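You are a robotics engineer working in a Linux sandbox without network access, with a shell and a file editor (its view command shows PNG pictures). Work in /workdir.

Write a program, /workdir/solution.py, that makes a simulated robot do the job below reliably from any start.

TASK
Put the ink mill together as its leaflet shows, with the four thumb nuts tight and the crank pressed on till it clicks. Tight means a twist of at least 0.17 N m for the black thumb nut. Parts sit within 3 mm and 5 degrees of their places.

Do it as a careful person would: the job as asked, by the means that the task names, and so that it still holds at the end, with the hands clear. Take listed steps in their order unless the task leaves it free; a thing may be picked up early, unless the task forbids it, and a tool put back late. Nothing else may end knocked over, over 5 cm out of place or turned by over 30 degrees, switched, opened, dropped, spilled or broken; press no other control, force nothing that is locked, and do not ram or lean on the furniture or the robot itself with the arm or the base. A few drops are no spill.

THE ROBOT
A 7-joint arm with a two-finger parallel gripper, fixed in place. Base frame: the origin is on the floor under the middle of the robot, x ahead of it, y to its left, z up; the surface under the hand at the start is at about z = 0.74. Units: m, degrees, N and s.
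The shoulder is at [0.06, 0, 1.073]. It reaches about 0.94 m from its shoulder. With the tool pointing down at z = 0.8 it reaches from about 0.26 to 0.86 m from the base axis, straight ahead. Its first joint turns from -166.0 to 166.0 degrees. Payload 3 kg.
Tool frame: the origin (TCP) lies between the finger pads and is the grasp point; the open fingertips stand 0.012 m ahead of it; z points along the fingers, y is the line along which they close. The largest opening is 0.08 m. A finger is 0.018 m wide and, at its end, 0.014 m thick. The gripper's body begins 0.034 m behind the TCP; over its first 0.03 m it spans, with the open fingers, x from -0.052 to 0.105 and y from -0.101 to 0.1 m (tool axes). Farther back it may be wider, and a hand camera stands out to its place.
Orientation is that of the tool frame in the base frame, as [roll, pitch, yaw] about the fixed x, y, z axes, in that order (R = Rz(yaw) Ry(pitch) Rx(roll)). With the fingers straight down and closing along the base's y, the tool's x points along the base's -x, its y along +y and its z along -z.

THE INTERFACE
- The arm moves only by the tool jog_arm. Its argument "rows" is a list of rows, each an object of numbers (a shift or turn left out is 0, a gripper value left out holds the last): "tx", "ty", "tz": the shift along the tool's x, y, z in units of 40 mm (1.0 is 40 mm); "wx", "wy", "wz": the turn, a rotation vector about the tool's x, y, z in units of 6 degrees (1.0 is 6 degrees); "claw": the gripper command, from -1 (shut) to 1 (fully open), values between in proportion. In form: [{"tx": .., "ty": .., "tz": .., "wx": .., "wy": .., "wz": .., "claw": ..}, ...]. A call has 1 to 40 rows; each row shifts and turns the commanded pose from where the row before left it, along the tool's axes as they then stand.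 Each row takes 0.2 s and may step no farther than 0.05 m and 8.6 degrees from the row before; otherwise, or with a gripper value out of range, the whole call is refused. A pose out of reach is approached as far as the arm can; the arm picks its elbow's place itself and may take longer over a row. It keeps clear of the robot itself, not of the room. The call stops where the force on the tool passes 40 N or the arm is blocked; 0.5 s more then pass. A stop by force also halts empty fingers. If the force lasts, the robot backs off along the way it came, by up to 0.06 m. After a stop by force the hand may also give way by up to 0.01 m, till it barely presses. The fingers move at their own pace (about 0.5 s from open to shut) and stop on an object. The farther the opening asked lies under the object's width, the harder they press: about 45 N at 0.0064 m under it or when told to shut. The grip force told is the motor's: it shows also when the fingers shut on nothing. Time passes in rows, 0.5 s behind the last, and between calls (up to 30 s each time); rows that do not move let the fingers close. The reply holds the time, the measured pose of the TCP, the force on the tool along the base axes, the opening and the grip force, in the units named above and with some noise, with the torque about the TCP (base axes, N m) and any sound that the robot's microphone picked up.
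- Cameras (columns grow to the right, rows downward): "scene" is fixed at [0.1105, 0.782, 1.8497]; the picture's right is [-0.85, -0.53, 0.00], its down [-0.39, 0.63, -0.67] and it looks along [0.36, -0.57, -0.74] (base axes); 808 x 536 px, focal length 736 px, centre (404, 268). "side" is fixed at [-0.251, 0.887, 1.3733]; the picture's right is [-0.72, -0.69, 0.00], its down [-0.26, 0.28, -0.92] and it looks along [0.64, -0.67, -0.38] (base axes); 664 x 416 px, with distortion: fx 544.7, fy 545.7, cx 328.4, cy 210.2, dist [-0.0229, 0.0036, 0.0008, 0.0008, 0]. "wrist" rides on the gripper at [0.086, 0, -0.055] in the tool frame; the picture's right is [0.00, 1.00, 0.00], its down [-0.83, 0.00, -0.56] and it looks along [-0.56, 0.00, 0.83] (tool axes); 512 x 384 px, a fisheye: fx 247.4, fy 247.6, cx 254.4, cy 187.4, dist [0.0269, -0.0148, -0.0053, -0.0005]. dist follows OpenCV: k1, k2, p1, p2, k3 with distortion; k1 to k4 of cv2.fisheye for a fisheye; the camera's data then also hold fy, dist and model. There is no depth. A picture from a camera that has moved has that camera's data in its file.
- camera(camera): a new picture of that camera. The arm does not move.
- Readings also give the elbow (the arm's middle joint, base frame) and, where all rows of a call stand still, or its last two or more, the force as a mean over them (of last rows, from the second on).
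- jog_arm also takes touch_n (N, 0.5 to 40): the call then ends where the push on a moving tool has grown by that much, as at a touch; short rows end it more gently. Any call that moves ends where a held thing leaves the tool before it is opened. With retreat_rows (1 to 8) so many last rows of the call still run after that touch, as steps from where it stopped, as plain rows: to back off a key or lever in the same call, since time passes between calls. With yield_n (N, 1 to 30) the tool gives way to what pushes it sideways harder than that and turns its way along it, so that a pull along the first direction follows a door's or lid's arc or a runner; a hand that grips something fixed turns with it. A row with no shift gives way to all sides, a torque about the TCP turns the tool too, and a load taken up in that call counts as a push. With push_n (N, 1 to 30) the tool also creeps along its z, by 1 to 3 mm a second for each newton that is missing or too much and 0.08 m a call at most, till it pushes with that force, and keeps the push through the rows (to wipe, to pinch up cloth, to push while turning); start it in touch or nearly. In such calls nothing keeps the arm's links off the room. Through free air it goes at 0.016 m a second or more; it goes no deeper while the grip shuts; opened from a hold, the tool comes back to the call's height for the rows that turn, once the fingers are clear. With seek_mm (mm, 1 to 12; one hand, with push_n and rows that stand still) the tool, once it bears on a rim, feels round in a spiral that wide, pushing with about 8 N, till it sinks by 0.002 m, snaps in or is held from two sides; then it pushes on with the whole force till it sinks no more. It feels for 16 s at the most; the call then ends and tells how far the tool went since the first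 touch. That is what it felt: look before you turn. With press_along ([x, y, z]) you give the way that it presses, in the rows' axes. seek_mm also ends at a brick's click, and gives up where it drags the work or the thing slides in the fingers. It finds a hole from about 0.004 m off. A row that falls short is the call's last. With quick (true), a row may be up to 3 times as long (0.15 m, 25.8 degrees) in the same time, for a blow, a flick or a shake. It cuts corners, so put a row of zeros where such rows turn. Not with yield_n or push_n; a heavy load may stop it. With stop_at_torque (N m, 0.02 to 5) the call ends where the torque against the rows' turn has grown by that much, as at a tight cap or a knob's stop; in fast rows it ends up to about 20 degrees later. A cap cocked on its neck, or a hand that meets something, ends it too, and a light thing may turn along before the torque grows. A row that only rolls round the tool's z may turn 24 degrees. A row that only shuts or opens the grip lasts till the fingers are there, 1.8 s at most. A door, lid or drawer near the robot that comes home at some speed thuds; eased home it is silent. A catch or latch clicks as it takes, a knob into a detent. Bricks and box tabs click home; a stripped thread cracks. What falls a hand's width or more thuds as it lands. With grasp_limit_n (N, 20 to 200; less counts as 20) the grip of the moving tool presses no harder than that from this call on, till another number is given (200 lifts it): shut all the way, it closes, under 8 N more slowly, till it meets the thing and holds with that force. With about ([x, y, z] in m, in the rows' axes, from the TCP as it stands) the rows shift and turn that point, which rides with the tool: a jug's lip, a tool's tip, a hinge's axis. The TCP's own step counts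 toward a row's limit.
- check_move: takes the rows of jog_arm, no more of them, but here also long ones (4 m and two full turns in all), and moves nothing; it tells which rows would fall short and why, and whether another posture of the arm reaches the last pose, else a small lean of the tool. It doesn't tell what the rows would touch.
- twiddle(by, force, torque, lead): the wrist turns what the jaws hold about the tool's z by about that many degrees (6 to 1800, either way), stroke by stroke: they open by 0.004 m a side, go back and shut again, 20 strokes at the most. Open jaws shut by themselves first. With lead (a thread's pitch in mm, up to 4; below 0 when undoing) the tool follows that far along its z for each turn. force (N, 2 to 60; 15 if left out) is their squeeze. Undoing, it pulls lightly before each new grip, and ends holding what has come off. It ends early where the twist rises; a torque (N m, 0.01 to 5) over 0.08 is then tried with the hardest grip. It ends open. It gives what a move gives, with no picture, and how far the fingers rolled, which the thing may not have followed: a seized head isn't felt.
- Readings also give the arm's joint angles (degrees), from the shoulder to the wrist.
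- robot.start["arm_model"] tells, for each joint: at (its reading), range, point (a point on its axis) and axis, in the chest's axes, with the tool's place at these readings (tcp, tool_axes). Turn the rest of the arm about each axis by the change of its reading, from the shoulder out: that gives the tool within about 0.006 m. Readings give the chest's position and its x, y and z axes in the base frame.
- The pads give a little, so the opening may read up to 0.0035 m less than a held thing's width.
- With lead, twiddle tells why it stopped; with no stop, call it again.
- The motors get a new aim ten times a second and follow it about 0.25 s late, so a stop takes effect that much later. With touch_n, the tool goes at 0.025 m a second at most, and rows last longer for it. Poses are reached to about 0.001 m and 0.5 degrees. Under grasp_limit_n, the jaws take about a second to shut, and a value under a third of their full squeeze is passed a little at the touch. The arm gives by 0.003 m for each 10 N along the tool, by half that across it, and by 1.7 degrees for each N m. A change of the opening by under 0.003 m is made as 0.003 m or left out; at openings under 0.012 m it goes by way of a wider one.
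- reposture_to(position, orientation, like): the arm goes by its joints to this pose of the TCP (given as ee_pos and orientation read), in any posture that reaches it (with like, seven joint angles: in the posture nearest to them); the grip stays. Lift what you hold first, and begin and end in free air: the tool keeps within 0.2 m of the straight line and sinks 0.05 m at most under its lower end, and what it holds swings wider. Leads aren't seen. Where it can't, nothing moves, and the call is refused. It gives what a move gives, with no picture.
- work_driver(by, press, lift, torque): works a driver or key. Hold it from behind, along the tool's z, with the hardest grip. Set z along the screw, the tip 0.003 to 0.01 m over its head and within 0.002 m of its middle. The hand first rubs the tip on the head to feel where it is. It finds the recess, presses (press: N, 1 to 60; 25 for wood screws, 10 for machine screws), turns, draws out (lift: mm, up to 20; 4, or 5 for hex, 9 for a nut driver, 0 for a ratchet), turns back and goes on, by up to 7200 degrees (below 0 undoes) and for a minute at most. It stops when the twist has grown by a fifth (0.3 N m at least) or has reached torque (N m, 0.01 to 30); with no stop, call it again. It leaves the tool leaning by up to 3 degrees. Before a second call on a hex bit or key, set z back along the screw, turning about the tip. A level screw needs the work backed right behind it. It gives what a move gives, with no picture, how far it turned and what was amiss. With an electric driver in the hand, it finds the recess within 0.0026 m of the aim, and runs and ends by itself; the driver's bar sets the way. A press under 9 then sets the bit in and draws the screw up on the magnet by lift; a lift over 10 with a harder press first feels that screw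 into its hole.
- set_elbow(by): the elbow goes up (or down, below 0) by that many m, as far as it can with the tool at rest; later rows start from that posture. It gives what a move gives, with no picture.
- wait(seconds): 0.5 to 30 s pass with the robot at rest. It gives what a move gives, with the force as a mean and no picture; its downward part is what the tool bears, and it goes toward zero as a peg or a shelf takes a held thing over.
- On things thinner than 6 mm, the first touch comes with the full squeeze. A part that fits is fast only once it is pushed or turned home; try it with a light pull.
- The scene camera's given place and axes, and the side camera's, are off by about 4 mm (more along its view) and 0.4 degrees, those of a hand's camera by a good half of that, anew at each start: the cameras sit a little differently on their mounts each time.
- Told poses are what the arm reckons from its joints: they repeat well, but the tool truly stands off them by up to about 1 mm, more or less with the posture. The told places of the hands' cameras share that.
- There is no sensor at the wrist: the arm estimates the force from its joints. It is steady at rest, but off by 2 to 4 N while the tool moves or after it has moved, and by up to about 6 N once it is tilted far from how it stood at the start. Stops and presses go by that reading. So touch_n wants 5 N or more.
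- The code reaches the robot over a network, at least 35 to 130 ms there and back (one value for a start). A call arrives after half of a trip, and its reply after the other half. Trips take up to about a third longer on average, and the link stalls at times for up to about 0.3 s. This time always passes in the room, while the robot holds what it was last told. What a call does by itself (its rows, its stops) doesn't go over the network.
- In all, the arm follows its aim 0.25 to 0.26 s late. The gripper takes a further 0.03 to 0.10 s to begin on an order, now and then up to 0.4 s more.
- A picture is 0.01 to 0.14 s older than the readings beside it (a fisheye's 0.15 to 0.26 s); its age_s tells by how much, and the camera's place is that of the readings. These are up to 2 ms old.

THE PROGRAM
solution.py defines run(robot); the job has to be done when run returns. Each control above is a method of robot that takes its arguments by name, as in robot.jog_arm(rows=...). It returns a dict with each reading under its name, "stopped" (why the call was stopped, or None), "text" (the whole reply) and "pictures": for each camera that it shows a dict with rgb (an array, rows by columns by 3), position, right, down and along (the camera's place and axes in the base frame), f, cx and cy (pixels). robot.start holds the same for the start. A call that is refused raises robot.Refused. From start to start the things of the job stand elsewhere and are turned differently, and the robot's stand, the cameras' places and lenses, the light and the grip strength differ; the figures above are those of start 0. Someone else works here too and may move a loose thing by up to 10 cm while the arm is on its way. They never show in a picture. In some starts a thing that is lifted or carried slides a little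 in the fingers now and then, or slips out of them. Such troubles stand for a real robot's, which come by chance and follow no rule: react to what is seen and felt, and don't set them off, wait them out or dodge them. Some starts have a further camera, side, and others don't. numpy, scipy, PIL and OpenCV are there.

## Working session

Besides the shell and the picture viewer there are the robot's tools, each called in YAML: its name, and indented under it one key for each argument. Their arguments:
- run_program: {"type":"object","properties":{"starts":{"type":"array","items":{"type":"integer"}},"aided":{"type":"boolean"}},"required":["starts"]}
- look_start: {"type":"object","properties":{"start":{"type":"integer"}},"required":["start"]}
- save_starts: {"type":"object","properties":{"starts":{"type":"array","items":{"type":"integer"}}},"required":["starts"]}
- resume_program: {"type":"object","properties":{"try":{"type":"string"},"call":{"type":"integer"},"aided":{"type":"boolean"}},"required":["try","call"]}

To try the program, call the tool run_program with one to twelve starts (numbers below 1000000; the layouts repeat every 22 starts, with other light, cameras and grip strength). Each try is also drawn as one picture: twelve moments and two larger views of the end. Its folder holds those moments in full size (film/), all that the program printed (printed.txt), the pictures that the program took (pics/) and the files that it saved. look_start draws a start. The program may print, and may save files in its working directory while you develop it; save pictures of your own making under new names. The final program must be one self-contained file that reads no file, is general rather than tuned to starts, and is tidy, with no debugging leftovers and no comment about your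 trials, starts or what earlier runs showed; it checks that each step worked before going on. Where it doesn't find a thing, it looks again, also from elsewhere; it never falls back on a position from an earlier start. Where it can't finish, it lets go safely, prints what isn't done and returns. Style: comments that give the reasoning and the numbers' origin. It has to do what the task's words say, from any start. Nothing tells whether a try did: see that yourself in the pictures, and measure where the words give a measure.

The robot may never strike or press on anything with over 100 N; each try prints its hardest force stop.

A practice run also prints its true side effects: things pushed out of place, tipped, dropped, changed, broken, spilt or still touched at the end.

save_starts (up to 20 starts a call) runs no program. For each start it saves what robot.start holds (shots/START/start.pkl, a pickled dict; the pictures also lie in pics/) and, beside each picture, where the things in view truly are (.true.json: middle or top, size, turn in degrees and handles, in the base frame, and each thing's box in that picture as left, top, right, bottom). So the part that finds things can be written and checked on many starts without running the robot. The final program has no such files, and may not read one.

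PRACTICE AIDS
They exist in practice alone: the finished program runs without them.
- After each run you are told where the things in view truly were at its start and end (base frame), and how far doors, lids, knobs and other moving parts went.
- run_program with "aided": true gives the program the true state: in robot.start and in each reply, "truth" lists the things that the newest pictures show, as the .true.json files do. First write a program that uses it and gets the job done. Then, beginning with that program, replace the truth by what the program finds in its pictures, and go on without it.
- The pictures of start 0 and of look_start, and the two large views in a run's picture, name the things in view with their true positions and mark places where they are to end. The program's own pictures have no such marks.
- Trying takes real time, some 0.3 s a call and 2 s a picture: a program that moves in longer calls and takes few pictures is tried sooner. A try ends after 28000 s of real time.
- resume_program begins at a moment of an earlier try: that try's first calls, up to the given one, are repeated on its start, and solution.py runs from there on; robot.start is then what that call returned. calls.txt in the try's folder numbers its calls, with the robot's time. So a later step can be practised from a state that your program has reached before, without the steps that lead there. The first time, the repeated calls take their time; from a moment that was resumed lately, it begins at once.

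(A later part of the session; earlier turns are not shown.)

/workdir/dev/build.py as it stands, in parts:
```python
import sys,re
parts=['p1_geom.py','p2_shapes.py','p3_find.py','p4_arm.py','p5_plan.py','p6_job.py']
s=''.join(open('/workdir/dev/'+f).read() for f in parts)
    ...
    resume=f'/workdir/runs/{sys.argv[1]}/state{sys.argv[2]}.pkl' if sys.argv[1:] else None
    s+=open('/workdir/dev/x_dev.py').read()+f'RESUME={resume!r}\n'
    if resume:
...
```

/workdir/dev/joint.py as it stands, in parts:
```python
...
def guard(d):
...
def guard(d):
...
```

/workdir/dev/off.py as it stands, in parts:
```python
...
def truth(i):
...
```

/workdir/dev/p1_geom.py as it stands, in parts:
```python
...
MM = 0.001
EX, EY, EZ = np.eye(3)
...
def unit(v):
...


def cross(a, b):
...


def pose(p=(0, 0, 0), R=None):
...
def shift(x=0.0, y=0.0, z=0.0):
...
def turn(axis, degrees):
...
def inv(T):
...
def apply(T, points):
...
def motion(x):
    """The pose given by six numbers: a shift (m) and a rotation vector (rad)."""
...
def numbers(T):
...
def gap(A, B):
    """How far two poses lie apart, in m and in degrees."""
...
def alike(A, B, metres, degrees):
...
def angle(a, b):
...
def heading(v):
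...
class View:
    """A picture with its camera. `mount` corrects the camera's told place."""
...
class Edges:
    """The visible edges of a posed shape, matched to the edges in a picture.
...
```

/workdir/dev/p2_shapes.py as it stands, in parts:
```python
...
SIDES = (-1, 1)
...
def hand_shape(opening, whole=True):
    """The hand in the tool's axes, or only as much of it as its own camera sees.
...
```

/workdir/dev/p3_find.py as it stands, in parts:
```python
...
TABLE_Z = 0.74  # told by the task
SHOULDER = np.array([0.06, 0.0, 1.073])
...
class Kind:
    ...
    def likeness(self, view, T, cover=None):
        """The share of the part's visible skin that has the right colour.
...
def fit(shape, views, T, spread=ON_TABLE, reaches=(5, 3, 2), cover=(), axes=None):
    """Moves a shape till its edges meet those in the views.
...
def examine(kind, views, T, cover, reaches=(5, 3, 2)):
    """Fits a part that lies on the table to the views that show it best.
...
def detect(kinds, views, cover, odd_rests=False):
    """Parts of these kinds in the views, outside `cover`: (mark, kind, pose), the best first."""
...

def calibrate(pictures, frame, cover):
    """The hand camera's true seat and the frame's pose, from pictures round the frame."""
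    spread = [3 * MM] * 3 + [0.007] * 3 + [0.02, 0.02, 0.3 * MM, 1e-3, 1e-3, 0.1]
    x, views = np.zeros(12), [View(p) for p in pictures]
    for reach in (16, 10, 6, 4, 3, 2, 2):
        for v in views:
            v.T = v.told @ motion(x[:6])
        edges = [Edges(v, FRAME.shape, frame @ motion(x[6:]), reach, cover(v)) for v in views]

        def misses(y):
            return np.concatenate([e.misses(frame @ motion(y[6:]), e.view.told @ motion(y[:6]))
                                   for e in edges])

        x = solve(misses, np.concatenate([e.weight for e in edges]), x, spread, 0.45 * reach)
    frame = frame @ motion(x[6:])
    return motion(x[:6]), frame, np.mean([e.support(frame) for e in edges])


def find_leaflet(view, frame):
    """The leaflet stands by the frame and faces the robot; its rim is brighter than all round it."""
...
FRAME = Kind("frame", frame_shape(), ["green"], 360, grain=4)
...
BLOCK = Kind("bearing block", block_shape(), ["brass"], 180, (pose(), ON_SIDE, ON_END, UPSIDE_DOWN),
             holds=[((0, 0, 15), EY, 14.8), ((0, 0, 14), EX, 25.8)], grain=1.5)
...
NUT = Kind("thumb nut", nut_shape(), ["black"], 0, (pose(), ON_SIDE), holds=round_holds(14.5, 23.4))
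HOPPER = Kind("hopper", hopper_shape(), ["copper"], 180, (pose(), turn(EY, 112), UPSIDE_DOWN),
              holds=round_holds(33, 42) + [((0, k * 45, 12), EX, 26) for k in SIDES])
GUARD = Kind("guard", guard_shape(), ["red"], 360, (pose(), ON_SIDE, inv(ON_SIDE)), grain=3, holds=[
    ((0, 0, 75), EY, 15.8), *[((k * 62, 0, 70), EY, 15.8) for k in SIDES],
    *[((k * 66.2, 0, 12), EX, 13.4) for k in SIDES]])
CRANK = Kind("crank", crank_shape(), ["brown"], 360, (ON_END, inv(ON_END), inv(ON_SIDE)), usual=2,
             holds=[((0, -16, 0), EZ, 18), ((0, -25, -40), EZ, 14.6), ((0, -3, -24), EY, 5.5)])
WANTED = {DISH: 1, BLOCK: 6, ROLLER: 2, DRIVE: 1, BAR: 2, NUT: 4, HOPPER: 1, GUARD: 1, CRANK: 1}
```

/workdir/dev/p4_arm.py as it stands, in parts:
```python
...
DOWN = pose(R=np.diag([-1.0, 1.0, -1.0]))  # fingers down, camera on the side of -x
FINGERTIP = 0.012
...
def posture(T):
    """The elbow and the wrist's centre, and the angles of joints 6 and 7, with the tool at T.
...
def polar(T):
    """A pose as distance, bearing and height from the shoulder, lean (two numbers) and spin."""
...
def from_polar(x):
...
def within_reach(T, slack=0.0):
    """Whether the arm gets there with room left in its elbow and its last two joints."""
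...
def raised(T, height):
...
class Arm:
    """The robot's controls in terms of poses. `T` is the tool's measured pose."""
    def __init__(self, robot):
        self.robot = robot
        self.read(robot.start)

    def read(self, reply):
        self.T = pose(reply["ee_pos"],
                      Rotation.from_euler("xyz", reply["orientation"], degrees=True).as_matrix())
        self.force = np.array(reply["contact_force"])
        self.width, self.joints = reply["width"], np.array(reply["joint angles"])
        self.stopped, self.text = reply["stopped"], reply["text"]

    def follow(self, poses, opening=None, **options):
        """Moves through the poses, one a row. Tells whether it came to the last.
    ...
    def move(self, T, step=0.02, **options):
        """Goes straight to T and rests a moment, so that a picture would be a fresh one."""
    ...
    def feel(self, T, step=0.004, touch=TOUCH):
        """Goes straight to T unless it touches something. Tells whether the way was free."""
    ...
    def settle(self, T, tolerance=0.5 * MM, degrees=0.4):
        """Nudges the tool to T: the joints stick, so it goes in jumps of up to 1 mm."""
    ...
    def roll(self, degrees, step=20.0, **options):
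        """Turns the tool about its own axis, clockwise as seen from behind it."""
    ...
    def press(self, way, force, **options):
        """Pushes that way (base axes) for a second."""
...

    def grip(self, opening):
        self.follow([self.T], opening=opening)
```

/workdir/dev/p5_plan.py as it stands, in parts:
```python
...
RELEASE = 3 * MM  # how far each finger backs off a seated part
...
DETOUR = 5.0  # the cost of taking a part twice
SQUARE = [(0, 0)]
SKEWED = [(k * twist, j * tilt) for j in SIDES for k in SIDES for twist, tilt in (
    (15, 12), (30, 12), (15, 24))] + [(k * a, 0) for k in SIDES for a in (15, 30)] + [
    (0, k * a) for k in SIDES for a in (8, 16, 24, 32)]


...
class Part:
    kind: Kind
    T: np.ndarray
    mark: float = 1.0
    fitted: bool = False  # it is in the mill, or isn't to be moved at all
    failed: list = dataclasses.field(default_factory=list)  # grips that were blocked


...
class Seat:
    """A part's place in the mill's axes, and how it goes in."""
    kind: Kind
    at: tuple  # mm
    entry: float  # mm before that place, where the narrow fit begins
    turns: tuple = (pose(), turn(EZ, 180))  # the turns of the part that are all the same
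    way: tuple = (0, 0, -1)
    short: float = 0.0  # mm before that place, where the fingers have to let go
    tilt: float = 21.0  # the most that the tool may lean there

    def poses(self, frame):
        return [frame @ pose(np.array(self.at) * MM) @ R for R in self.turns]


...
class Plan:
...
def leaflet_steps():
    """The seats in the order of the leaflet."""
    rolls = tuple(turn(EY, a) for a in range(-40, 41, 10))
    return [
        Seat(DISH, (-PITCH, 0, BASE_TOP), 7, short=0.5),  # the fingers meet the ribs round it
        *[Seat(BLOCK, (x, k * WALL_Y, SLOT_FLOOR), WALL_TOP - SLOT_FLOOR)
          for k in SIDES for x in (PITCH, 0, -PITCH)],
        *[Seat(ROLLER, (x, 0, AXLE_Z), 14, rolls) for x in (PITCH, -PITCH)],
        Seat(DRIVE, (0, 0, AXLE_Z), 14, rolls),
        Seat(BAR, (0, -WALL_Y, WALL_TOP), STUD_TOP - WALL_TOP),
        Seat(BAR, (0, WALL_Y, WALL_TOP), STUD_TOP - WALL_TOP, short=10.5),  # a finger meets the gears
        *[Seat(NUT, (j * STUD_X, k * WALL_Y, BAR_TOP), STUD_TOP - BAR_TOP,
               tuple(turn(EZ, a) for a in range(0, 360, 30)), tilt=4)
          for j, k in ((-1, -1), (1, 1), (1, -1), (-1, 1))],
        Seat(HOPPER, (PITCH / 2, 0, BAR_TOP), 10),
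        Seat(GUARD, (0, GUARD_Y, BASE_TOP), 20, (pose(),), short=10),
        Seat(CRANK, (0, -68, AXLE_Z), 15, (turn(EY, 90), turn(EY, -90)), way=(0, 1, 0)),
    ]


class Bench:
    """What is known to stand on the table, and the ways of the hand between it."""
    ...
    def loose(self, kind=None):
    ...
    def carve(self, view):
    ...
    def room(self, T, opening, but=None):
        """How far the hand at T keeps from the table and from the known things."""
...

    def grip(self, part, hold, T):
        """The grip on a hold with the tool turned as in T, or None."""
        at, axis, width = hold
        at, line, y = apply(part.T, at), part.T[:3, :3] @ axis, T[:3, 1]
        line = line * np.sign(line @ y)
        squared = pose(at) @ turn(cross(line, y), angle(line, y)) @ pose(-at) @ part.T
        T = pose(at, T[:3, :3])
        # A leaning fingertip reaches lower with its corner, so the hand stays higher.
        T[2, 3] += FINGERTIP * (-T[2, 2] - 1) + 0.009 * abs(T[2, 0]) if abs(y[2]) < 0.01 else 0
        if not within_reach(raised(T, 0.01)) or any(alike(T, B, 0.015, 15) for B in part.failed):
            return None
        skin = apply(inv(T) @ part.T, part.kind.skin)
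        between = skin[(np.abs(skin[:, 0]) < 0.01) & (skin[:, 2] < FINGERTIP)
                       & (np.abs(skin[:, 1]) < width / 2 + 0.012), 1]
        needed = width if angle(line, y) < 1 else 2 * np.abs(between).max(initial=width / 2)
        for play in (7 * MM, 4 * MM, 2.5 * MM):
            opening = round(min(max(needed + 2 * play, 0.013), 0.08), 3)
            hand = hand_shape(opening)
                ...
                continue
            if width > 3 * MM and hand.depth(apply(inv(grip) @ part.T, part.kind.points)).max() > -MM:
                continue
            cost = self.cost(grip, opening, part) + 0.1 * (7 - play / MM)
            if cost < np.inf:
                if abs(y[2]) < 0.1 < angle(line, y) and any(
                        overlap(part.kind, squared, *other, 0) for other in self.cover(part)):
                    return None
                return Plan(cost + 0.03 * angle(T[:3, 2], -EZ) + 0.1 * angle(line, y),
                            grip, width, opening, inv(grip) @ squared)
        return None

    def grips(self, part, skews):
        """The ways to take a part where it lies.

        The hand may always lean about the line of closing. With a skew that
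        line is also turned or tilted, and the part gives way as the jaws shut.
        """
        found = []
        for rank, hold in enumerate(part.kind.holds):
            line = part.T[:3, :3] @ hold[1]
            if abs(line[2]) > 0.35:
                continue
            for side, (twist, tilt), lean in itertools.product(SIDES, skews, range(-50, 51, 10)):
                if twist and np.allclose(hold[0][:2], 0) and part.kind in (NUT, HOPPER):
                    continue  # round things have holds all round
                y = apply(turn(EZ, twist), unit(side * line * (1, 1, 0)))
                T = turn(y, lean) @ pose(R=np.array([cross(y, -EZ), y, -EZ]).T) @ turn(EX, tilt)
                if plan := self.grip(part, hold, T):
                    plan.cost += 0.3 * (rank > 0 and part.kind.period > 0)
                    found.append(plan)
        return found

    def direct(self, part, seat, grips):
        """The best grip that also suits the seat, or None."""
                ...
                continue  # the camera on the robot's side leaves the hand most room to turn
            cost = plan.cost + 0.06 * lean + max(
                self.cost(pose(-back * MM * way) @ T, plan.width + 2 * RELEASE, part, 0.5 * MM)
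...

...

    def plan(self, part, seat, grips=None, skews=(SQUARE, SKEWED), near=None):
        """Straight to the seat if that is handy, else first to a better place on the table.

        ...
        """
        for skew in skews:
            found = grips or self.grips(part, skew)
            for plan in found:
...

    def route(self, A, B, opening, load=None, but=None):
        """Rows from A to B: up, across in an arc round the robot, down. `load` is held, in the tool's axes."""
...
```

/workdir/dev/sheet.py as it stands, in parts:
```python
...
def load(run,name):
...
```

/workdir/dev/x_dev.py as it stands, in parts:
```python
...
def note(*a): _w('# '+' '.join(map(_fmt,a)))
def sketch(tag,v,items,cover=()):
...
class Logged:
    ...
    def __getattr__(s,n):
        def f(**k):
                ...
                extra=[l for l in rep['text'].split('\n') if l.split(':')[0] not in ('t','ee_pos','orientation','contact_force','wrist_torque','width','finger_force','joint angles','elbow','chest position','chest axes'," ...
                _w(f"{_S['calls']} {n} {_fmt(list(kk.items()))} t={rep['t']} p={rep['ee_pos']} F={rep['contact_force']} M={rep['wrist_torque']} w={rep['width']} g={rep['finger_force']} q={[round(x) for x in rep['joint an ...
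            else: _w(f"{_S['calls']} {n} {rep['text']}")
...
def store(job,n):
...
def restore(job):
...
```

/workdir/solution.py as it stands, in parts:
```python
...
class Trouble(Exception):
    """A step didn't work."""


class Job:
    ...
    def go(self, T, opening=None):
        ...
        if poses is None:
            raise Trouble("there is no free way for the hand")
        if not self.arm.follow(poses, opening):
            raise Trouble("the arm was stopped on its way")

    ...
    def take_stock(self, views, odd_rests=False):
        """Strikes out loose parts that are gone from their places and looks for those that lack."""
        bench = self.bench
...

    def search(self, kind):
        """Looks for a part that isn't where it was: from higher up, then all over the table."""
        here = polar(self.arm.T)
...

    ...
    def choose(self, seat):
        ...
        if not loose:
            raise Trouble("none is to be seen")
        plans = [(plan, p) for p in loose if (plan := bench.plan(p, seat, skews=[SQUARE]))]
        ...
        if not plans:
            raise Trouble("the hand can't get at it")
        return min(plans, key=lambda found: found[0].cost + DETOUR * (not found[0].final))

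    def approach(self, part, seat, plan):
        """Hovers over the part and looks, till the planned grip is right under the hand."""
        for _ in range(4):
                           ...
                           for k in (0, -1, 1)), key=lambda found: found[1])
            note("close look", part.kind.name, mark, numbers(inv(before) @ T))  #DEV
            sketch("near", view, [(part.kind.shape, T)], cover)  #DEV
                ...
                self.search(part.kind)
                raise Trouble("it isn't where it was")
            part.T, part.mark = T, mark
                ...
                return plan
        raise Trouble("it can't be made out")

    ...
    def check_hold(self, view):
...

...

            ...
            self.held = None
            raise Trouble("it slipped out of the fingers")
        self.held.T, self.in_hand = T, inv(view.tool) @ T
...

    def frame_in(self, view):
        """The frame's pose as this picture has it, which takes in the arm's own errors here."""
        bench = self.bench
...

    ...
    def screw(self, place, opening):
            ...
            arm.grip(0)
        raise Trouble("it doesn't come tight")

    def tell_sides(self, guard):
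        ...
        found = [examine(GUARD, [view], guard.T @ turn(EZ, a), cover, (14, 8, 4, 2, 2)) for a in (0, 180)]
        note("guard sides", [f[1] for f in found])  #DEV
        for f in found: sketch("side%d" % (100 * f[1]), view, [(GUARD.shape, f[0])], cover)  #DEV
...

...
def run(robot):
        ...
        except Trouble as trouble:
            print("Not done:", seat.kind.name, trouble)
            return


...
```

View /workdir/pics/a.png

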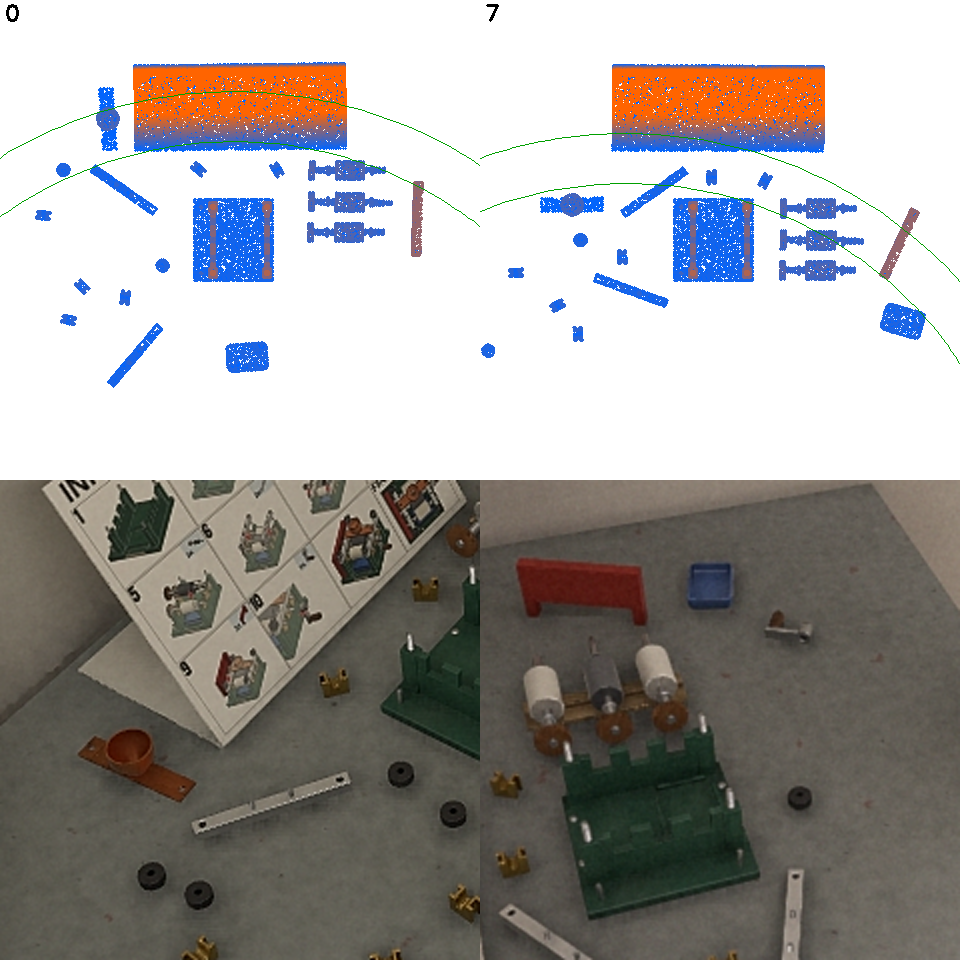

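```bash
cd /workdir/dev; cat > t.py <<'E'
from off import *
frames=pickle.load(open('frames.pkl','rb'))
i=int(sys.argv[1])
st=pickle.load(open(f'../shots/{i}/start.pkl','rb')); v=View(st['pictures']['scene']); F=frames[i]
B=Bench(F,find_leaflet(v,F)); B.parts+=[Part(k,T) for k,T in truth(i)]
kind={0:HOPPER,7:BLOCK}[i]
p=max(B.loose(kind),key=lambda p:polar(p.T)[0])
B.parts=[q for q in B.parts if q is p or q.fitted or (i==7 and q.kind is not BLOCK)]
print(apply(inv(F),p.T[:3,3]),polar(p.T)[:2],heading((inv(F)@p.T)[:3,0]), apply(inv(F),B.parts[1].T[:3,3]))
rng=np.random.default_rng(0); res=[]
t0=time.time()
while time.time()-t0<100:
    h=rng.integers(len(kind.holds)); at,axis,width=kind.holds[h]
    side=rng.choice([-1,1]); twist=rng.uniform(-35,35); tilt=rng.uniform(-30,30); lean=rng.uniform(-60,60); back=rng.uniform(0,14); sx=rng.uniform(-7,7)
    line=p.T[:3,:3]@axis
    y=apply(turn(EZ,twist),unit(side*line*(1,1,0)))
    T=turn(y,lean)@pose(R=np.array([cross(y,-EZ),y,-EZ]).T)@turn(EX,tilt)
    T[:3,3]=apply(p.T,at); T=T@shift(sx*MM,0,-back*MM)
    if not within_reach(T): continue
    op=round(width+0.012,3); hand=hand_shape(op)
    if apply(T,hand.corners)[:,2].min()<TABLE_Z+0.5*MM: continue
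    skin=apply(inv(T)@p.T,kind.skin); facing=kind.normals@(T[:3,1]@p.T[:3,:3])
    on=(np.abs(skin[:,0])<0.008)&(skin[:,2]<FINGERTIP-(4*MM if width!=0.026 else 1*MM))
    if not(np.any(on&(facing>0.6)) and np.any(on&(facing<-0.6))): continue
    res.append((B.room(T,op,p)/MM,h,side,twist,tilt,lean,back,sx,np.linalg.norm(posture(T)[1]-SHOULDER)*1000))
res=np.array(sorted(res,reverse=True)); np.set_printoptions(precision=0)
for h in set(res[:,1]): print(res[res[:,1]==h][:3 if i==7 else 1])
E
python t.py 0 > o0 & python t.py 7 > o7; wait; cat o0 o7
```

```text
[0.24 0.26 0.  ] [ 0.88 16.67] 93.93761873792837 [ 0.18 -0.   -0.  ]
[[  7.   0.  -1. -11. -17.  58.  13.   2. 710.]]
[[  6.   1.  -1. -34. -24.  53.  12.  -6. 712.]]
[[ -3.   2.   1. -32.  29. -37.  14.   5. 696.]]
[[  7.   3.   1.  25.  27.  54.  14.  -5. 713.]]
[[ 10.   4.  -1.  -8. -28. -31.  12.   6. 712.]]
[[  8.   5.   1. -33.  26.  49.  12.  -6. 713.]]
[ 0.12 -0.09 -0.  ] [ 0.85 26.11] 150.90210580029347 [0.18 0.   0.  ]
[[  1.   0.   1.  17.   4.  20.  13.   2. 710.]
 [  0.   0.  -1.  25.   3. -19.   8.  -4. 714.]
 [  0.   0.  -1. -16. -15. -11.  13.   7. 712.]]
[[  6.   1.  -1.  28. -20.   6.  13.   3. 714.]
 [  6.   1.   1.  26.  18.   2.  11.   6. 714.]
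 [  6.   1.   1.  25.  20.  -7.  13.  -1. 714.]]
```

```bash
cd /workdir; python - <<'E'
import re,collections
D=collections.defaultdict(list)
for r in '2349':
    for l in open(f'runs/011_start{r}/log.txt'):
        if '====' in l: n=int(l.split()[3])
        if l.startswith('# calibrated'): print(l.strip())
        if l.startswith('# felt') or l.startswith('# sought'): left=l.split()[1][0]+l.split()[2]
        if l.startswith('# seated'):
            x=re.findall(r'-?[\d.]+',l); D[n].append(f"{left:7} s{float(x[0]):.2f} z{x[5]:>4} t{max(abs(float(x[6])),abs(float(x[7])))}")
for n in D: print(n,' | '.join(D[n]))
E
```

```text
# calibrated [3.0 -0.9 1.2 | -0.8 0.1 0.0] 0.654
# calibrated [0.6 -1.2 1.8 | -0.4 0.2 -0.1] 0.768
# calibrated [1.5 -3.0 0.8 | -0.1 0.3 -0.1] 0.77
# calibrated [-2.4 -0.6 4.2 | -0.3 -0.1 0.2] 0.769
0 f-0.313 s0.92 z-1.4 t0.3 | f0.739  s0.95 z-1.3 t0.1 | s-0.946 s0.84 z-1.1 t1.0 | s0.144  s0.95 z-0.9 t0.7
1 f-0.0182 s0.85 z-0.9 t1.0 | f-0.21  s0.78 z-0.5 t0.5 | f-0.447 s0.87 z-0.5 t0.5 | f-0.44  s0.84 z-0.2 t1.2
2 f0.0227 s0.78 z-0.5 t2.0 | f-0.746 s0.87 z-0.6 t1.0 | f-0.739 s0.93 z-0.8 t0.5
3 f-0.76  s0.76 z-0.0 t0.9 | f-0.807 s0.81 z-0.4 t0.8 | f-0.536 s0.89 z-0.1 t0.1
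4 s-0.584 s0.94 z-0.8 t0.3 | f-0.866 s0.86 z-0.7 t0.2 | f-0.219 s0.80 z-1.0 t0.4
5 s-0.237 s0.83 z-0.2 t0.3 | f-0.646 s0.80 z-0.2 t0.2 | f-0.00858 s0.86 z-1.0 t0.8
6 f-0.415 s0.83 z-0.2 t0.9 | f-1.09  s0.82 z-0.3 t0.7 | f-0.775 s0.91 z-0.8 t1.1
7 f-0.705 s0.83 z-0.8 t0.1 | f-1.05  s0.90 z-1.1 t0.0 | f-0.188 s0.93 z-1.4 t0.1
8 f-1.23  s0.89 z-0.9 t0.6 | f-1.05  s0.83 z-0.9 t0.1 | f-1.1   s0.95 z-1.4 t0.1
9 f-0.691 s0.82 z-0.9 t0.4 | f-0.787 s0.84 z-1.2 t0.2 | f-0.671 s0.86 z-1.0 t0.2
10 f-0.182 s0.97 z-0.3 t0.1 | f-0.0373 s0.77 z-0.5 t1.8 | f0.841  s0.88 z-0.4 t1.7
11 f0.103  s1.00 z 0.5 t1.1 | f0.43   s0.97 z-0.6 t0.7 | f0.59   s0.98 z-0.8 t1.4
12 s6.29   s0.92 z 0.4 t0.7 | s7.09   s0.87 z 0.3 t0.6 | s6.82   s1.00 z 3.7 t1.0
13 s6.86   s0.97 z 0.1 t1.0 | s6.53   s0.92 z 0.5 t1.1 | s7.08   s0.99 z 0.9 t0.8
14 s6.65   s0.74 z 0.8 t0.9 | s6.14   s0.95 z 0.1 t1.3 | s6.58   s0.87 z 0.9 t0.9
15 s8      s0.99 z 0.3 t0.4 | s6.81   s0.97 z 0.6 t1.1 | s7.1    s0.98 z 2.3 t1.3
16 f-0.031 s0.90 z-0.0 t0.3 | f0.384  s0.98 z-0.0 t0.3 | f-0.37  s0.90 z 0.9 t0.2
17 f0.135  s0.94 z 1.1 t0.6 | f-0.379 s0.96 z-1.5 t0.1 | f-0.238 s0.96 z-2.0 t0.2
18 s-3.74  s0.08 z-0.4 t0.4 | s-4.82  s0.09 z 0.7 t0.1 | s-5.41  s0.08 z 0.4 t0.1
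```

```bash
cd /workdir/dev; cp p6_job.py p6_old.py; python - <<'E'
import re
def sub(f,a,b,n=1):
    s=open(f).read(); assert s.count(a)>=1,(f,a); open(f,'w').write(s.replace(a,b) if n==0 else s.replace(a,b,n))
f='p4_arm.py'
sub(f,'''        self.robot = robot
        self.read(robot.start)
''','''        self.robot, self.clicks = robot, 0
        self.read(robot.start)
''')
sub(f,'''        self.force = np.array(reply["contact_force"])
        self.width, self.joints = reply["width"], np.array(reply["joint angles"])
        self.stopped, self.text = reply["stopped"], reply["text"]
''','''        self.force = np.array(reply["contact_force"])  #DEV
        self.twist = -np.array(reply["wrist_torque"]) @ self.T[:3, 2]  # against a clockwise roll
        self.width, self.joints, self.elbow = reply["width"], reply["joint angles"], reply["elbow"]
        self.stopped, self.text = reply["stopped"], reply["text"]
        self.clicks += "click" in self.text
''')
sub(f,'''    def grip(self, opening):
        self.follow([self.T], opening=opening)
''','''    def grip(self, opening):
        self.follow([self.T], opening=opening)

    def raise_elbow(self):
        """Left to itself the elbow drifts sideways, till a joint of the shoulder is at its end."""
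        if np.linalg.norm(self.elbow - posture(self.T)[0]) > 0.08:
            self.read(self.robot.set_elbow(by=0.3))
            note("elbow", np.linalg.norm(self.elbow - posture(self.T)[0]))  #DEV

    def untangle(self):
        """Takes a fresh posture, so high up that the swing meets nothing."""
        _, bearing, _, *turned = polar(self.T)
        self.move(raised(self.T, 0.04))
        self.move(from_polar((0.55, bearing, TABLE_Z + 0.38, *turned)), 0.03)
        T = from_polar((0.55, bearing, TABLE_Z + 0.38, 0, 0, 0))
        try:
            self.read(self.robot.reposture_to(
                position=T[:3, 3].tolist(), like=[float(bearing), 0, 0, 105, 0, 70, -45],
                orientation=Rotation.from_matrix(T[:3, :3]).as_euler("xyz", degrees=True).tolist()))
        except self.robot.Refused:
            self.raise_elbow()
''')
f='p5_plan.py'
sub(f,'''SQUARE = [(0, 0)]
SKEWED = [(k * twist, j * tilt) for j in SIDES for k in SIDES for twist, tilt in (
    (15, 12), (30, 12), (15, 24))] + [(k * a, 0) for k in SIDES for a in (15, 30)] + [
    (0, k * a) for k in SIDES for a in (8, 16, 24, 32)]
''','''
# Manners of gripping, the safest first: by how many degrees the line of closing
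# is turned and tilted off the part's own, and by how many mm the hand stays back.
SQUARE = [(0, 0, 0)]
ASKEW = sorted({(k * twist, j * tilt) for j in SIDES for k in SIDES for twist, tilt in (
    (0, 8), (0, 16), (0, 24), (0, 32), (15, 0), (15, 12), (15, 24), (30, 0), (30, 12), (27, 20))})
SKEWED = [(0, 0, 5), (0, 0, 10), *[(*skew, 0) for skew in ASKEW]]
SHALLOW = [(*skew, back) for skew in ASKEW for back in (7, 12)]
''')
sub(f,'''    short: float = 0.0  # mm before that place, where the fingers have to let go
''','''    short: float = 0.0  # mm before that place, where the fingers have to let go
    proud: float = 0.0  # mm before that place, from where it is screwed or clicked home
''')
sub(f,"tuple(turn(EZ, a) for a in range(0, 360, 30)), tilt=4)","tuple(turn(EZ, a) for a in range(0, 360, 30)), proud=7, tilt=4)")
sub(f,"way=(0, 1, 0)),","way=(0, 1, 0), proud=7),")
sub(f,'''    def grip(self, part, hold, T):
        """The grip on a hold with the tool turned as in T, or None."""''','''    def grip(self, part, hold, T, back):
        """The grip on a hold with the tool turned as in T and drawn back by so many mm, or None."""''')
sub(f,'''        if not within_reach(raised(T, 0.01)) or''','''        T = T @ shift(z=-back * MM)
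        if not within_reach(raised(T, 0.01)) or''')
sub(f,"return Plan(cost + 0.03 * angle(T[:3, 2], -EZ) + 0.1 * angle(line, y),","return Plan(cost + 0.03 * angle(T[:3, 2], -EZ) + 0.1 * angle(line, y) + 0.2 * back,")
sub(f,"for side, (twist, tilt), lean in itertools.product(SIDES, skews, range(-50, 51, 10)):","for side, (twist, tilt, back), lean in itertools.product(SIDES, skews, range(-60, 61, 10)):")
sub(f,"if plan := self.grip(part, hold, T):","if plan := self.grip(part, hold, T, back):")
sub(f,'''            cost = plan.cost + 0.06 * lean + max(''','''            if seat.kind is CRANK and np.linalg.norm((plan.in_hand[:3, 3])) > 0.03:
                continue  # only a hold on the hub pushes it straight
            cost = plan.cost + 0.06 * lean + max(''')
sub(f,"skews=(SQUARE, SKEWED), near=None","skews=(SQUARE, SKEWED, SHALLOW), near=None")
E
cat > p6_job.py <<'E'


# ---------------------------------------------------------------- the job

HOVER = 0.055  # over a grip: the fingertips clear the part and the camera is near it
LIKELY = 0.33  # a lower mark is taken for something else, such as a brush or a shadow
SEATED = 2.3 * MM  # the 3 mm that the task allows, less what a picture is good to
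TIGHT = 0.27  # N m: the 0.17 that is asked for and twice the scatter of the reading
LEAD, THREAD = 1.0 * MM, 6 * 360  # a nut sinks 1 mm a turn and has 6 mm to go

# How far a thing may be from where it is expected: along x, y, z (m) and about them (rad).
AS_TAKEN = (1.5 * MM, 0.5 * MM, 1 * MM, 0.005, 0.005, 0.01)  # in the tool's axes
SLID = (5 * MM, 1 * MM, 5 * MM, 0.03, 0.2, 0.03)  # the pads fix all but three freedoms
NEARLY_THERE = (2 * MM, 2 * MM, 1.5 * MM, 0.003, 0.003, 0.005)  # the arm's own errors
IN_SEAT = (1 * MM, 1 * MM, 3 * MM, 0.03, 0.03, 0.03)


class Trouble(Exception):
    """A step didn't work."""


class Job:
    def __init__(self, robot):
        self.robot, self.arm = robot, Arm(robot)
        self.camera = inv(self.arm.T) @ View(robot.start["pictures"]["wrist"]).told
        self.mount, self.bench = pose(), None
        self.held = self.hold = None  # the part in the jaws, and the plan by which it is held
        self.hold_width = 0.0

    # ------------------------------------------------------------ looking and going

    def view(self, picture):
        view = View(picture, self.mount)
        view.tool = view.told @ inv(self.camera)
        view.cover = [(hand_shape(round(self.arm.width, 3), False), view.tool)]
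        return view

    def picture(self, camera="wrist"):
        return self.robot.camera(camera=camera)["pictures"][camera]

    def look(self):
        return self.view(self.picture())

    def go(self, T, opening=None):
        """Takes the hand to T, over and round everything on the table."""
        arm = self.arm
        load = None if self.held is None else apply(self.hold.in_hand, self.held.kind.shape.corners)
        for _ in range(2):
            arm.raise_elbow()
            poses = self.bench.route(arm.T, T, max(arm.width, opening or 0), load, self.held)
            if poses is None:
                raise Trouble("there is no free way for the hand")
            arrived = arm.follow(poses, opening)
            self.check_grip()
            if arrived or alike(arm.T, T, 5 * MM, 3):
                return
            arm.untangle()
        raise Trouble("the arm was stopped on its way")

    def overviews(self):
        """Pictures of the whole table: those of the start, then new ones from above the leaflet."""
        yield View(self.robot.start["pictures"]["scene"])
        yield self.view(self.robot.start["pictures"]["wrist"])
        for bearing in (0, -30, 30):
            self.arm.move(from_polar((0.45, bearing, TABLE_Z + 0.32, 0, 0, 0)), 0.035)
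            yield self.look()
            yield View(self.picture("scene"))

    def locate(self):
        """Finds the frame and the leaflet, calibrates the hand's camera and finds the parts."""
        views = []
        for view in self.overviews():
            views.append(view)
            for _, _, frame in detect([FRAME], [view], [])[:1]:
                leaflets = [T for v in views if (T := find_leaflet(v, frame)) is not None]
                if leaflets and (near := self.circle(frame, leaflets[0])):
                    self.take_stock(near + self.survey())
                    return self.bench.carve(views[0])
        raise Trouble("the frame and its leaflet aren't to be seen")

    def circle(self, frame, leaflet):
        """Views of the frame from four sides, if they bear out its pose."""
        self.bench, pictures = Bench(frame, leaflet), []
        for spin in (-90, 0, 90, 180):
            self.go(from_polar((*polar(frame @ DOWN)[:2], TABLE_Z + 0.15, 0, 0, spin)), 0.08)
            pictures.append(self.picture())
        hands = [self.view(p).cover for p in pictures]
        # From afar the frame looks much the same when it is turned end for end.
        turned = frame @ shift(y=25.7 * MM) @ turn(EZ, 180)
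        mount, frame, support = max((calibrate(pictures, T, hands) for T in (frame, turned)),
                                    key=lambda found: found[2])
        note("calibrated", numbers(mount), support)  #DEV
        if support < 0.45:
            return []
        self.mount, self.bench.frame.T = mount, frame
        return [self.view(p) for p in pictures]

    def survey(self):
        """Views of the whole work area. From 0.21 m up they overlap by about half."""
        views = []
        for x, y in ((0, 0), (0, 1), (-1, 1), (-1, 0), (-1, -1), (0, -1)):
            stop = polar(self.bench.frame.T @ shift(0.25 * x - 0.02, 0.27 * y, 0.21) @ DOWN)
            self.go(from_polar(np.r_[np.clip(stop[0], 0.32, 0.77), stop[1:]]), 0.08)
            views.append(self.look())
        return views

    def take_stock(self, views, odd_rests=False):
        """Strikes out loose parts that are gone from their places and looks for those that lack."""
        bench = self.bench
        for part in bench.loose():
            sights = [part.kind.likeness(v, part.T, bench.cover(part)) for v in views
                      if np.linalg.norm(v.eye - part.T[:3, 3]) < 0.35]
            shares = [share for share, seen in sights if seen > 0.6]
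            if shares and max(shares) < 0.25:
                note("gone", part.kind.name, shares, apply(inv(bench.frame.T), part.T[:3, 3]))  #DEV
                bench.parts.remove(part)
        lacking = [kind for kind, n in WANTED.items() if sum(p.kind is kind for p in bench.parts) < n]
        for mark, kind, T in detect(lacking, views, bench.cover(), odd_rests):
            note("found", kind.name, mark, apply(inv(bench.frame.T), T[:3, 3]), T[2, :3])  #DEV
            if mark > LIKELY:
                bench.parts.append(Part(kind, T, mark))
        for view in views:
            bench.carve(view)

    def search(self, kind):
        """Looks for a part that isn't where it was: from higher up, then all over the table."""
        distance, bearing = polar(self.arm.T)[:2]
        self.go(from_polar((min(distance, 0.72), bearing, TABLE_Z + 0.2, 0, 0, 0)), 0.08)
        known = set(self.bench.loose(kind))
        self.take_stock([self.look()], odd_rests=True)
        if set(self.bench.loose(kind)) <= known:
            self.take_stock(self.survey(), odd_rests=True)

    # ------------------------------------------------------------ taking a part

    def choose(self, seat):
        """The part that goes into the seat most easily, or else a neighbour that hems it in."""
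        bench, kind = self.bench, seat.kind
        if not bench.loose(kind):
            self.search(kind)
        left = WANTED[kind] - sum(p.kind is kind and p.fitted for p in bench.parts)
        loose = sorted(bench.loose(kind), key=lambda p: -p.mark)[:left]
        if not loose:
            raise Trouble("none is to be seen")
        if kind is GUARD and not loose[0].known:
            self.tell_sides(loose[0])
        for manner in (SQUARE, SKEWED, SHALLOW):
            plans = [(plan, p) for p in loose if (plan := bench.plan(p, seat, manners=[manner]))]
            if plans:
                return min(plans, key=lambda found: found[0].cost + DETOUR * (not found[0].final))
            for other in bench.in_the_way(loose[0], manner):
                if plan := bench.plan(other, None, manners=[SQUARE]):
                    return plan, other
        loose[0].failed.clear()
        raise Trouble("the hand can't get at it")

    def tell_sides(self, guard):
        """From above both sides of the guard look alike; only one has the recess for the gears."""
        stops = []
        for side, away, pull in itertools.product(SIDES, (0.05, 0.02, 0.08), (0, 0.04, 0.08, 0.12)):
            stop = polar(guard.T @ turn(EZ, 90 * side) @ shift(-away, 0, 0.125) @ DOWN)
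            T = from_polar(stop - (pull, 0, 0, 0, 0, 0))
            stops.append((self.bench.cost(T, 0.08, least=0.01) + 20 * pull, T))
        self.go(min(stops, key=lambda stop: stop[0])[1], 0.08)
        view, cover = self.look(), self.bench.cover(guard)
        found = [examine(GUARD, [view], guard.T @ turn(EZ, a), cover, (14, 8, 4, 2, 2)) for a in (0, 180)]
        note("guard sides", [f[1] for f in found])  #DEV
        for f in found: sketch("side%d" % (100 * f[1]), view, [(GUARD.shape, f[0])], cover)  #DEV
        T, mark = max(found, key=lambda f: f[1])
        if mark < LIKELY:
            self.miss(guard, "it isn't where it was")
        guard.T, guard.known = T, True

    def miss(self, part, why):
        """Gives up what was known of a part's place and looks for it anew."""
        note("MISS", why)  #DEV
        self.bench.parts.remove(part)
        self.held = None
        self.search(part.kind)
        raise Trouble(why)

    def approach(self, part, seat, plan):
        """Hovers over the part and looks, till the planned grip is right under the hand."""
        for _ in range(4):
            hover = raised(plan.grip, HOVER)
            self.go(hover, plan.opening)
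            view, cover = self.look(), self.bench.cover(part)
            T, mark = examine(part.kind, [view], part.T, cover, (14, 8, 4, 2))
            # Parallel edges can catch a fit, so it also starts a little nearer and farther.
            ahead = 2.5 * MM * unit((T[:3, 3] - view.eye) * (1, 1, 0))
            T, mark = max((examine(part.kind, [view], pose(k * ahead) @ T, cover, (3, 2, 2))
                           for k in (0, -1, 1)), key=lambda found: found[1])
            note("close look", part.kind.name, mark, numbers(inv(part.T) @ T))  #DEV
            sketch("near", view, [(part.kind.shape, T)], cover)  #DEV
            if mark < LIKELY:
                self.miss(part, "it isn't where it was")
            part.T, part.mark = T, mark
            self.take_stock([view])
            plan = self.bench.plan(part, seat, near=plan.grip)
            if plan is None or part not in self.bench.parts:
                raise Trouble("the hand can't get at it")
            if np.linalg.norm((plan.grip - hover)[:2, 3]) < 0.012 and gap(plan.grip, hover)[1] < 12:
                return plan
        raise Trouble("it can't be made out")

    def take(self, part, plan):
        arm = self.arm
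        note("take", plan.cost, plan.final, plan.width, plan.opening, polar(plan.grip), "skew", gap(plan.grip @ plan.in_hand, part.T)[1], plan.in_hand[:3, 3] / MM)  #DEV
        arm.move(raised(plan.grip, HOVER - 0.01), opening=plan.opening)
        blocked = not arm.feel(plan.grip, 0.005) and arm.T[2, 3] > plan.grip[2, 3] + 3 * MM
        if not blocked:
            arm.grip(0)
        note("gripped", arm.width, numbers(inv(plan.grip) @ arm.T))  #DEV
        # The pads give by up to 3.5 mm; a skewed part keeps the jaws a little wider.
        widest = max(plan.width + 3 * MM, plan.opening - 6 * MM)
        if blocked or not max(plan.width - 4 * MM, MM) < arm.width < widest:
            arm.grip(plan.opening)
            arm.move(raised(plan.grip, HOVER))
            part.failed.append(plan.grip)
            raise Trouble("the fingers don't get hold of it")
        in_hand = inv(arm.T) @ plan.grip @ plan.in_hand
        in_hand[1, 3] = plan.in_hand[1, 3]  # the jaws have centred it
        self.held, self.hold_width = part, arm.width
        self.hold = dataclasses.replace(plan, cost=0, in_hand=in_hand)
        arm.move(raised(arm.T, 0.04), 0.012)
        self.check_hold(self.look())

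    def check_grip(self):
        if self.held and self.arm.width < max(self.hold_width - 6 * MM, 0.4 * self.hold_width):
            self.miss(self.held, "it slipped out of the fingers")

    def check_hold(self, view):
        """Measures how the part sits in the jaws, where it may have slid."""
        self.check_grip()
        kind, cover = self.held.kind, self.bench.cover(self.held)

        def tried(spread, reaches):
            T, support = fit(kind.shape, [view], view.tool @ self.hold.in_hand, spread, reaches,
                             cover, view.tool)
            return support * min(1, 1.4 * kind.likeness(view, T, cover)[0]), T

        mark, T = tried(AS_TAKEN, (4, 3, 2))
        other, slid = tried(SLID, (12, 8, 5, 3, 2))
        note("in hand", self.arm.width, mark, numbers(inv(view.tool) @ T @ inv(self.hold.in_hand)), other, numbers(inv(view.tool) @ slid @ inv(self.hold.in_hand)), "SLID" * bool(other > mark + 0.12))  #DEV
        self.held.T = slid if other > mark + 0.12 else T
        self.hold.in_hand = inv(view.tool) @ self.held.T
        sketch("held", view, [(kind.shape, self.held.T)], cover)  #DEV

    # ------------------------------------------------------------ putting it down

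    def let_go(self, opening):
        self.held.T, self.held = self.arm.T @ self.hold.in_hand, None
        self.arm.grip(opening)
        self.arm.move(raised(self.arm.T, 0.045), 0.01)

    def put_down(self, place):
        """Sets the held part on the table."""
        self.go(raised(place @ inv(self.hold.in_hand), 0.02))
        self.check_hold(self.look())
        down = place @ inv(self.hold.in_hand)
        self.arm.move(raised(down, 0.012))
        self.arm.feel(raised(down, -0.004), 0.003)
        self.check_grip()
        self.held.failed.clear()
        self.held.jams = 0
        self.let_go(self.hold.opening)

    def frame_in(self, view):
        """The frame's pose as this picture has it, which takes in the arm's own errors here."""
        bench = self.bench
        T, support = fit(FRAME.shape, [view], bench.frame.T, NEARLY_THERE, (5, 3, 2),
                         bench.cover(bench.frame), pose(view.tool[:3, 3]))
        note("frame", support, numbers(inv(bench.frame.T) @ T))  #DEV
        return T if support > 0.4 else bench.frame.T

    def put_in(self, seat, goal):
        """Lines the held part up with its seat by sight, then eases it in by feel."""
        part, bench, arm = self.held, self.bench, self.arm
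        way, in_mill = bench.frame.T[:3, :3] @ seat.way, inv(bench.frame.T) @ goal

        def before(mm):
            return pose(-mm * MM * way) @ place @ inv(self.hold.in_hand)

        def left():
            return way @ (before(seat.short) - arm.T)[:3, 3] / MM

        place = goal
        for _ in range(3):
            self.go(before(seat.entry + 8))
            view = self.look()
            self.check_hold(view)
            place = self.frame_in(view) @ in_mill
            if alike(before(seat.entry + 8), arm.T, 3 * MM, 2):
                break
            if not bench.direct(part, seat, [self.hold]):
                raise Trouble("it has slid in the fingers")
        arm.move(before(seat.entry + 2.5), 0.004)
        arm.settle(before(seat.entry + 2.5))
        arm.feel(before(seat.short or -2), 0.003)
        note("felt", left(), numbers(inv(before(0)) @ arm.T), arm.force)  #DEV
        clicks = arm.clicks
        if left() > 2 and arm.width > 0.5 * self.hold_width:
            arm.press(way, 30 if part.kind is CRANK else 8, seek_mm=3)
            note("sought", left(), numbers(inv(before(0)) @ arm.T), arm.force)  #DEV
        self.check_grip()
        if left() > seat.proud + 2:
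            arm.move(pose(-(seat.entry + 8 - left()) * MM * way) @ arm.T, 0.004)
            part.jams += 1
            raise Trouble("it doesn't go in")
        opening = self.hold.width + 2 * RELEASE
        if part.kind is NUT:
            self.screw(place, opening)
        self.let_go(opening)
        part.T, part.fitted = goal, True
        if part.kind is CRANK:
            note("clicks", arm.clicks - clicks)  #DEV
            self.robot.wait(seconds=5)
            part.T = bench.frame.T @ pose(in_mill[:3, 3])
        self.inspect(part, seat)

    def inspect(self, part, seat):
        """Checks by sight that a part sits in its seat and doesn't stand proud of it."""
        bench, view = self.bench, self.look()
        home = self.frame_in(view) @ inv(bench.frame.T) @ part.T
        way, cover = bench.frame.T[:3, :3] @ seat.way, bench.cover(part)
        found = []
        for mm in np.arange(0, seat.entry + 4, 4):
            T, support = fit(part.kind.shape, [view], pose(-mm * MM * way) @ home, IN_SEAT, (5, 3, 2), cover)
            proud = way @ (home - T)[:3, 3]
            found.append((support - 0.1 * (proud > SEATED), proud, T))
        support, proud, T = max(found, key=lambda f: f[0])
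        note("seated", support, proud / MM, part.kind.likeness(view, T, cover), numbers(inv(home) @ T), "PROUD" * bool(proud > SEATED))  #DEV
        sketch("in", view, [(part.kind.shape, T)], cover)  #DEV

    def screw(self, place, opening):
        """Runs the nut that is held on its stud down, stroke by stroke, till it is tight."""
        arm, nut = self.arm, self.held
        nut.T, height = place, arm.T[2, 3]
        turned, idle = 0, []  # idle: what the twist reads while the nut runs free

        def over(spin, z):
            return from_polar((*polar(place @ DOWN)[:2], z, 0, 0, spin))

        def free(spin):
            return self.bench.room(over(spin, height - 0.007), opening, nut) > 1.5 * MM

        def regrip(spin, squeeze):
            arm.grip(opening)
            idle.append(arm.twist)
            arm.roll(polar(arm.T)[5] - spin)
            # The hand follows the thread in steps, half a stroke ahead of the nut.
            arm.move(over(spin, height - min(turned + (spin - last) / 2, THREAD) / 360 * LEAD))
            idle.append(arm.twist)
            arm.grip(squeeze)
            if arm.width < self.hold_width - 2 * MM:
                self.miss(nut, "it fell off its stud")

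        first = max(itertools.takewhile(free, range(0, 171, 10)), default=30)
        last = min(itertools.takewhile(free, range(0, -91, -10)), default=-30)
        while turned < 2 * THREAD:
            spin = polar(arm.T)[5]
            loose = arm.roll(max(spin - last, 10), 20 if turned < 0.85 * THREAD else 8, stop_at_torque=0.3)
            turned += spin - polar(arm.T)[5]
            note("stroke", first, last, turned, loose, arm.twist, arm.width)  #DEV
            if not loose or turned > THREAD:
                # In motion the reading is too rough, so the twist is read at rest, step by step.
                regrip(min(first, max(polar(arm.T)[5], last + 60)), 0)
                twists = [0]
                while len(twists) < 14:
                    arm.roll(4)
                    twists.append(arm.twist - np.median(idle))
                    if min(twists[-2:]) > TIGHT:
                        note("tight", turned, np.median(idle), np.std(idle), np.array(twists))  #DEV
                        return
                note("not tight", turned, np.median(idle), np.array(twists))  #DEV
                turned += 4 * 13
            regrip(first, self.hold_width - 2 * MM)
        raise Trouble("it doesn't come tight")

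    def fill(self, seat):
        """Gets a part into the seat, by way of a better place on the table where that is needed."""
        why = "it took too many tries"
        for _ in range(10):
            try:
                if self.held is None:
                    plan, part = self.choose(seat)
                    self.take(part, self.approach(part, seat if part.kind is seat.kind else None, plan))
                part = self.held
                ready = part.kind is seat.kind and part.jams < 2
                plan = self.bench.plan(part, seat if ready else None, [self.hold])
                if plan and plan.final:
                    return self.put_in(seat, plan.goal)
                self.put_down(plan.goal if plan else self.taken_from)
            except Trouble as trouble:
                note("TROUBLE", trouble)  #DEV
                why = trouble
        raise Trouble(why)

    def withdraw(self):
        """Puts down what is still held and takes the hand well clear of the mill."""
        if self.held:
            self.put_down(self.taken_from)
        self.go(from_polar((0.45, polar(self.arm.T)[1], TABLE_Z + 0.28, 0, 0, 0)), 0.08)


def run(robot):
    robot = Logged(robot)  #DEV
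    job = Job(robot)
    first = restore(job)  #DEV
    if first is None:  #DEV
        job.locate()
    for n, seat in enumerate(leaflet_steps()):
        if n < (first or 0):  #DEV
            continue  #DEV
        store(job, n)  #DEV
        try:
            job.fill(seat)
        except Trouble as trouble:
            print("Not done:", seat.kind.name, trouble)
            break
    job.withdraw()
E
python - <<'E'
def sub(f,a,b,n=1):
    s=open(f).read(); assert s.count(a)>=1,(f,a); open(f,'w').write(s.replace(a,b) if n==0 else s.replace(a,b,n))
f='p6_job.py'
sub(f,"        self.hold_width = 0.0\n","        self.hold_width, self.taken_from = 0.0, None\n")
sub(f,"self.held, self.hold_width = part, arm.width","self.held, self.hold_width, self.taken_from = part, arm.width, arm.T @ in_hand")
f='p5_plan.py'
sub(f,"    failed: list =","    known: bool = False  # which way round it stands has been made sure\n    jams: int = 0  # how often it wouldn't go in with its present grip\n    failed: list =")
sub(f,"skews=(SQUARE, SKEWED, SHALLOW), near=None","manners=(SQUARE, SKEWED, SHALLOW), near=None")
sub(f,'''        for skew in skews:
            found = grips or self.grips(part, skew)''','''        for manner in manners:
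            found = grips or self.grips(part, manner)''')
sub(f,"def grips(self, part, skews):","def grips(self, part, manner):")
sub(f,"itertools.product(SIDES, skews, range","itertools.product(SIDES, manner, range")
sub(f,'''    def direct(self, part, seat, grips):''','''    def in_the_way(self, part, manner):
        """Loose neighbours without which the part could be taken in that manner."""
        for other in self.loose():
            apart = np.linalg.norm((other.T - part.T)[:2, 3]) - other.kind.radius - part.kind.radius
            if other is not part and apart < 0.08:
                self.parts.remove(other)
                freed = self.grips(part, manner)
                self.parts.append(other)
                if freed:
                    yield other

    def direct(self, part, seat, grips):''')
f='p3_find.py'
sub(f,"def calibrate(pictures, frame, cover):","def calibrate(pictures, frame, covers):")
sub(f,"edges = [Edges(v, FRAME.shape, frame @ motion(x[6:]), reach, cover(v)) for v in views]","edges = [Edges(v, FRAME.shape, frame @ motion(x[6:]), reach, c) for v, c in zip(views, covers)]")
f='x_dev.py'
sub(f,"g={rep['finger_force']} q=","g={rep['finger_force']} e={np.linalg.norm(rep['elbow']-posture(pose(rep['ee_pos'],Rotation.from_euler('xyz',rep['orientation'],degrees=True).as_matrix()))[0]):.2f} q=")
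E
python build.py && (python t12.py 0 & python t12.py 7; wait)
```

```text
7 25 bea0.83(13,2.9,SKEW7) bea0.85 NONE!0+0@[ 0.12 -0.09]
0 27 bea0.75(24,5.3,SKEW28) bea0.75(16,2.7,SKEW15)
```

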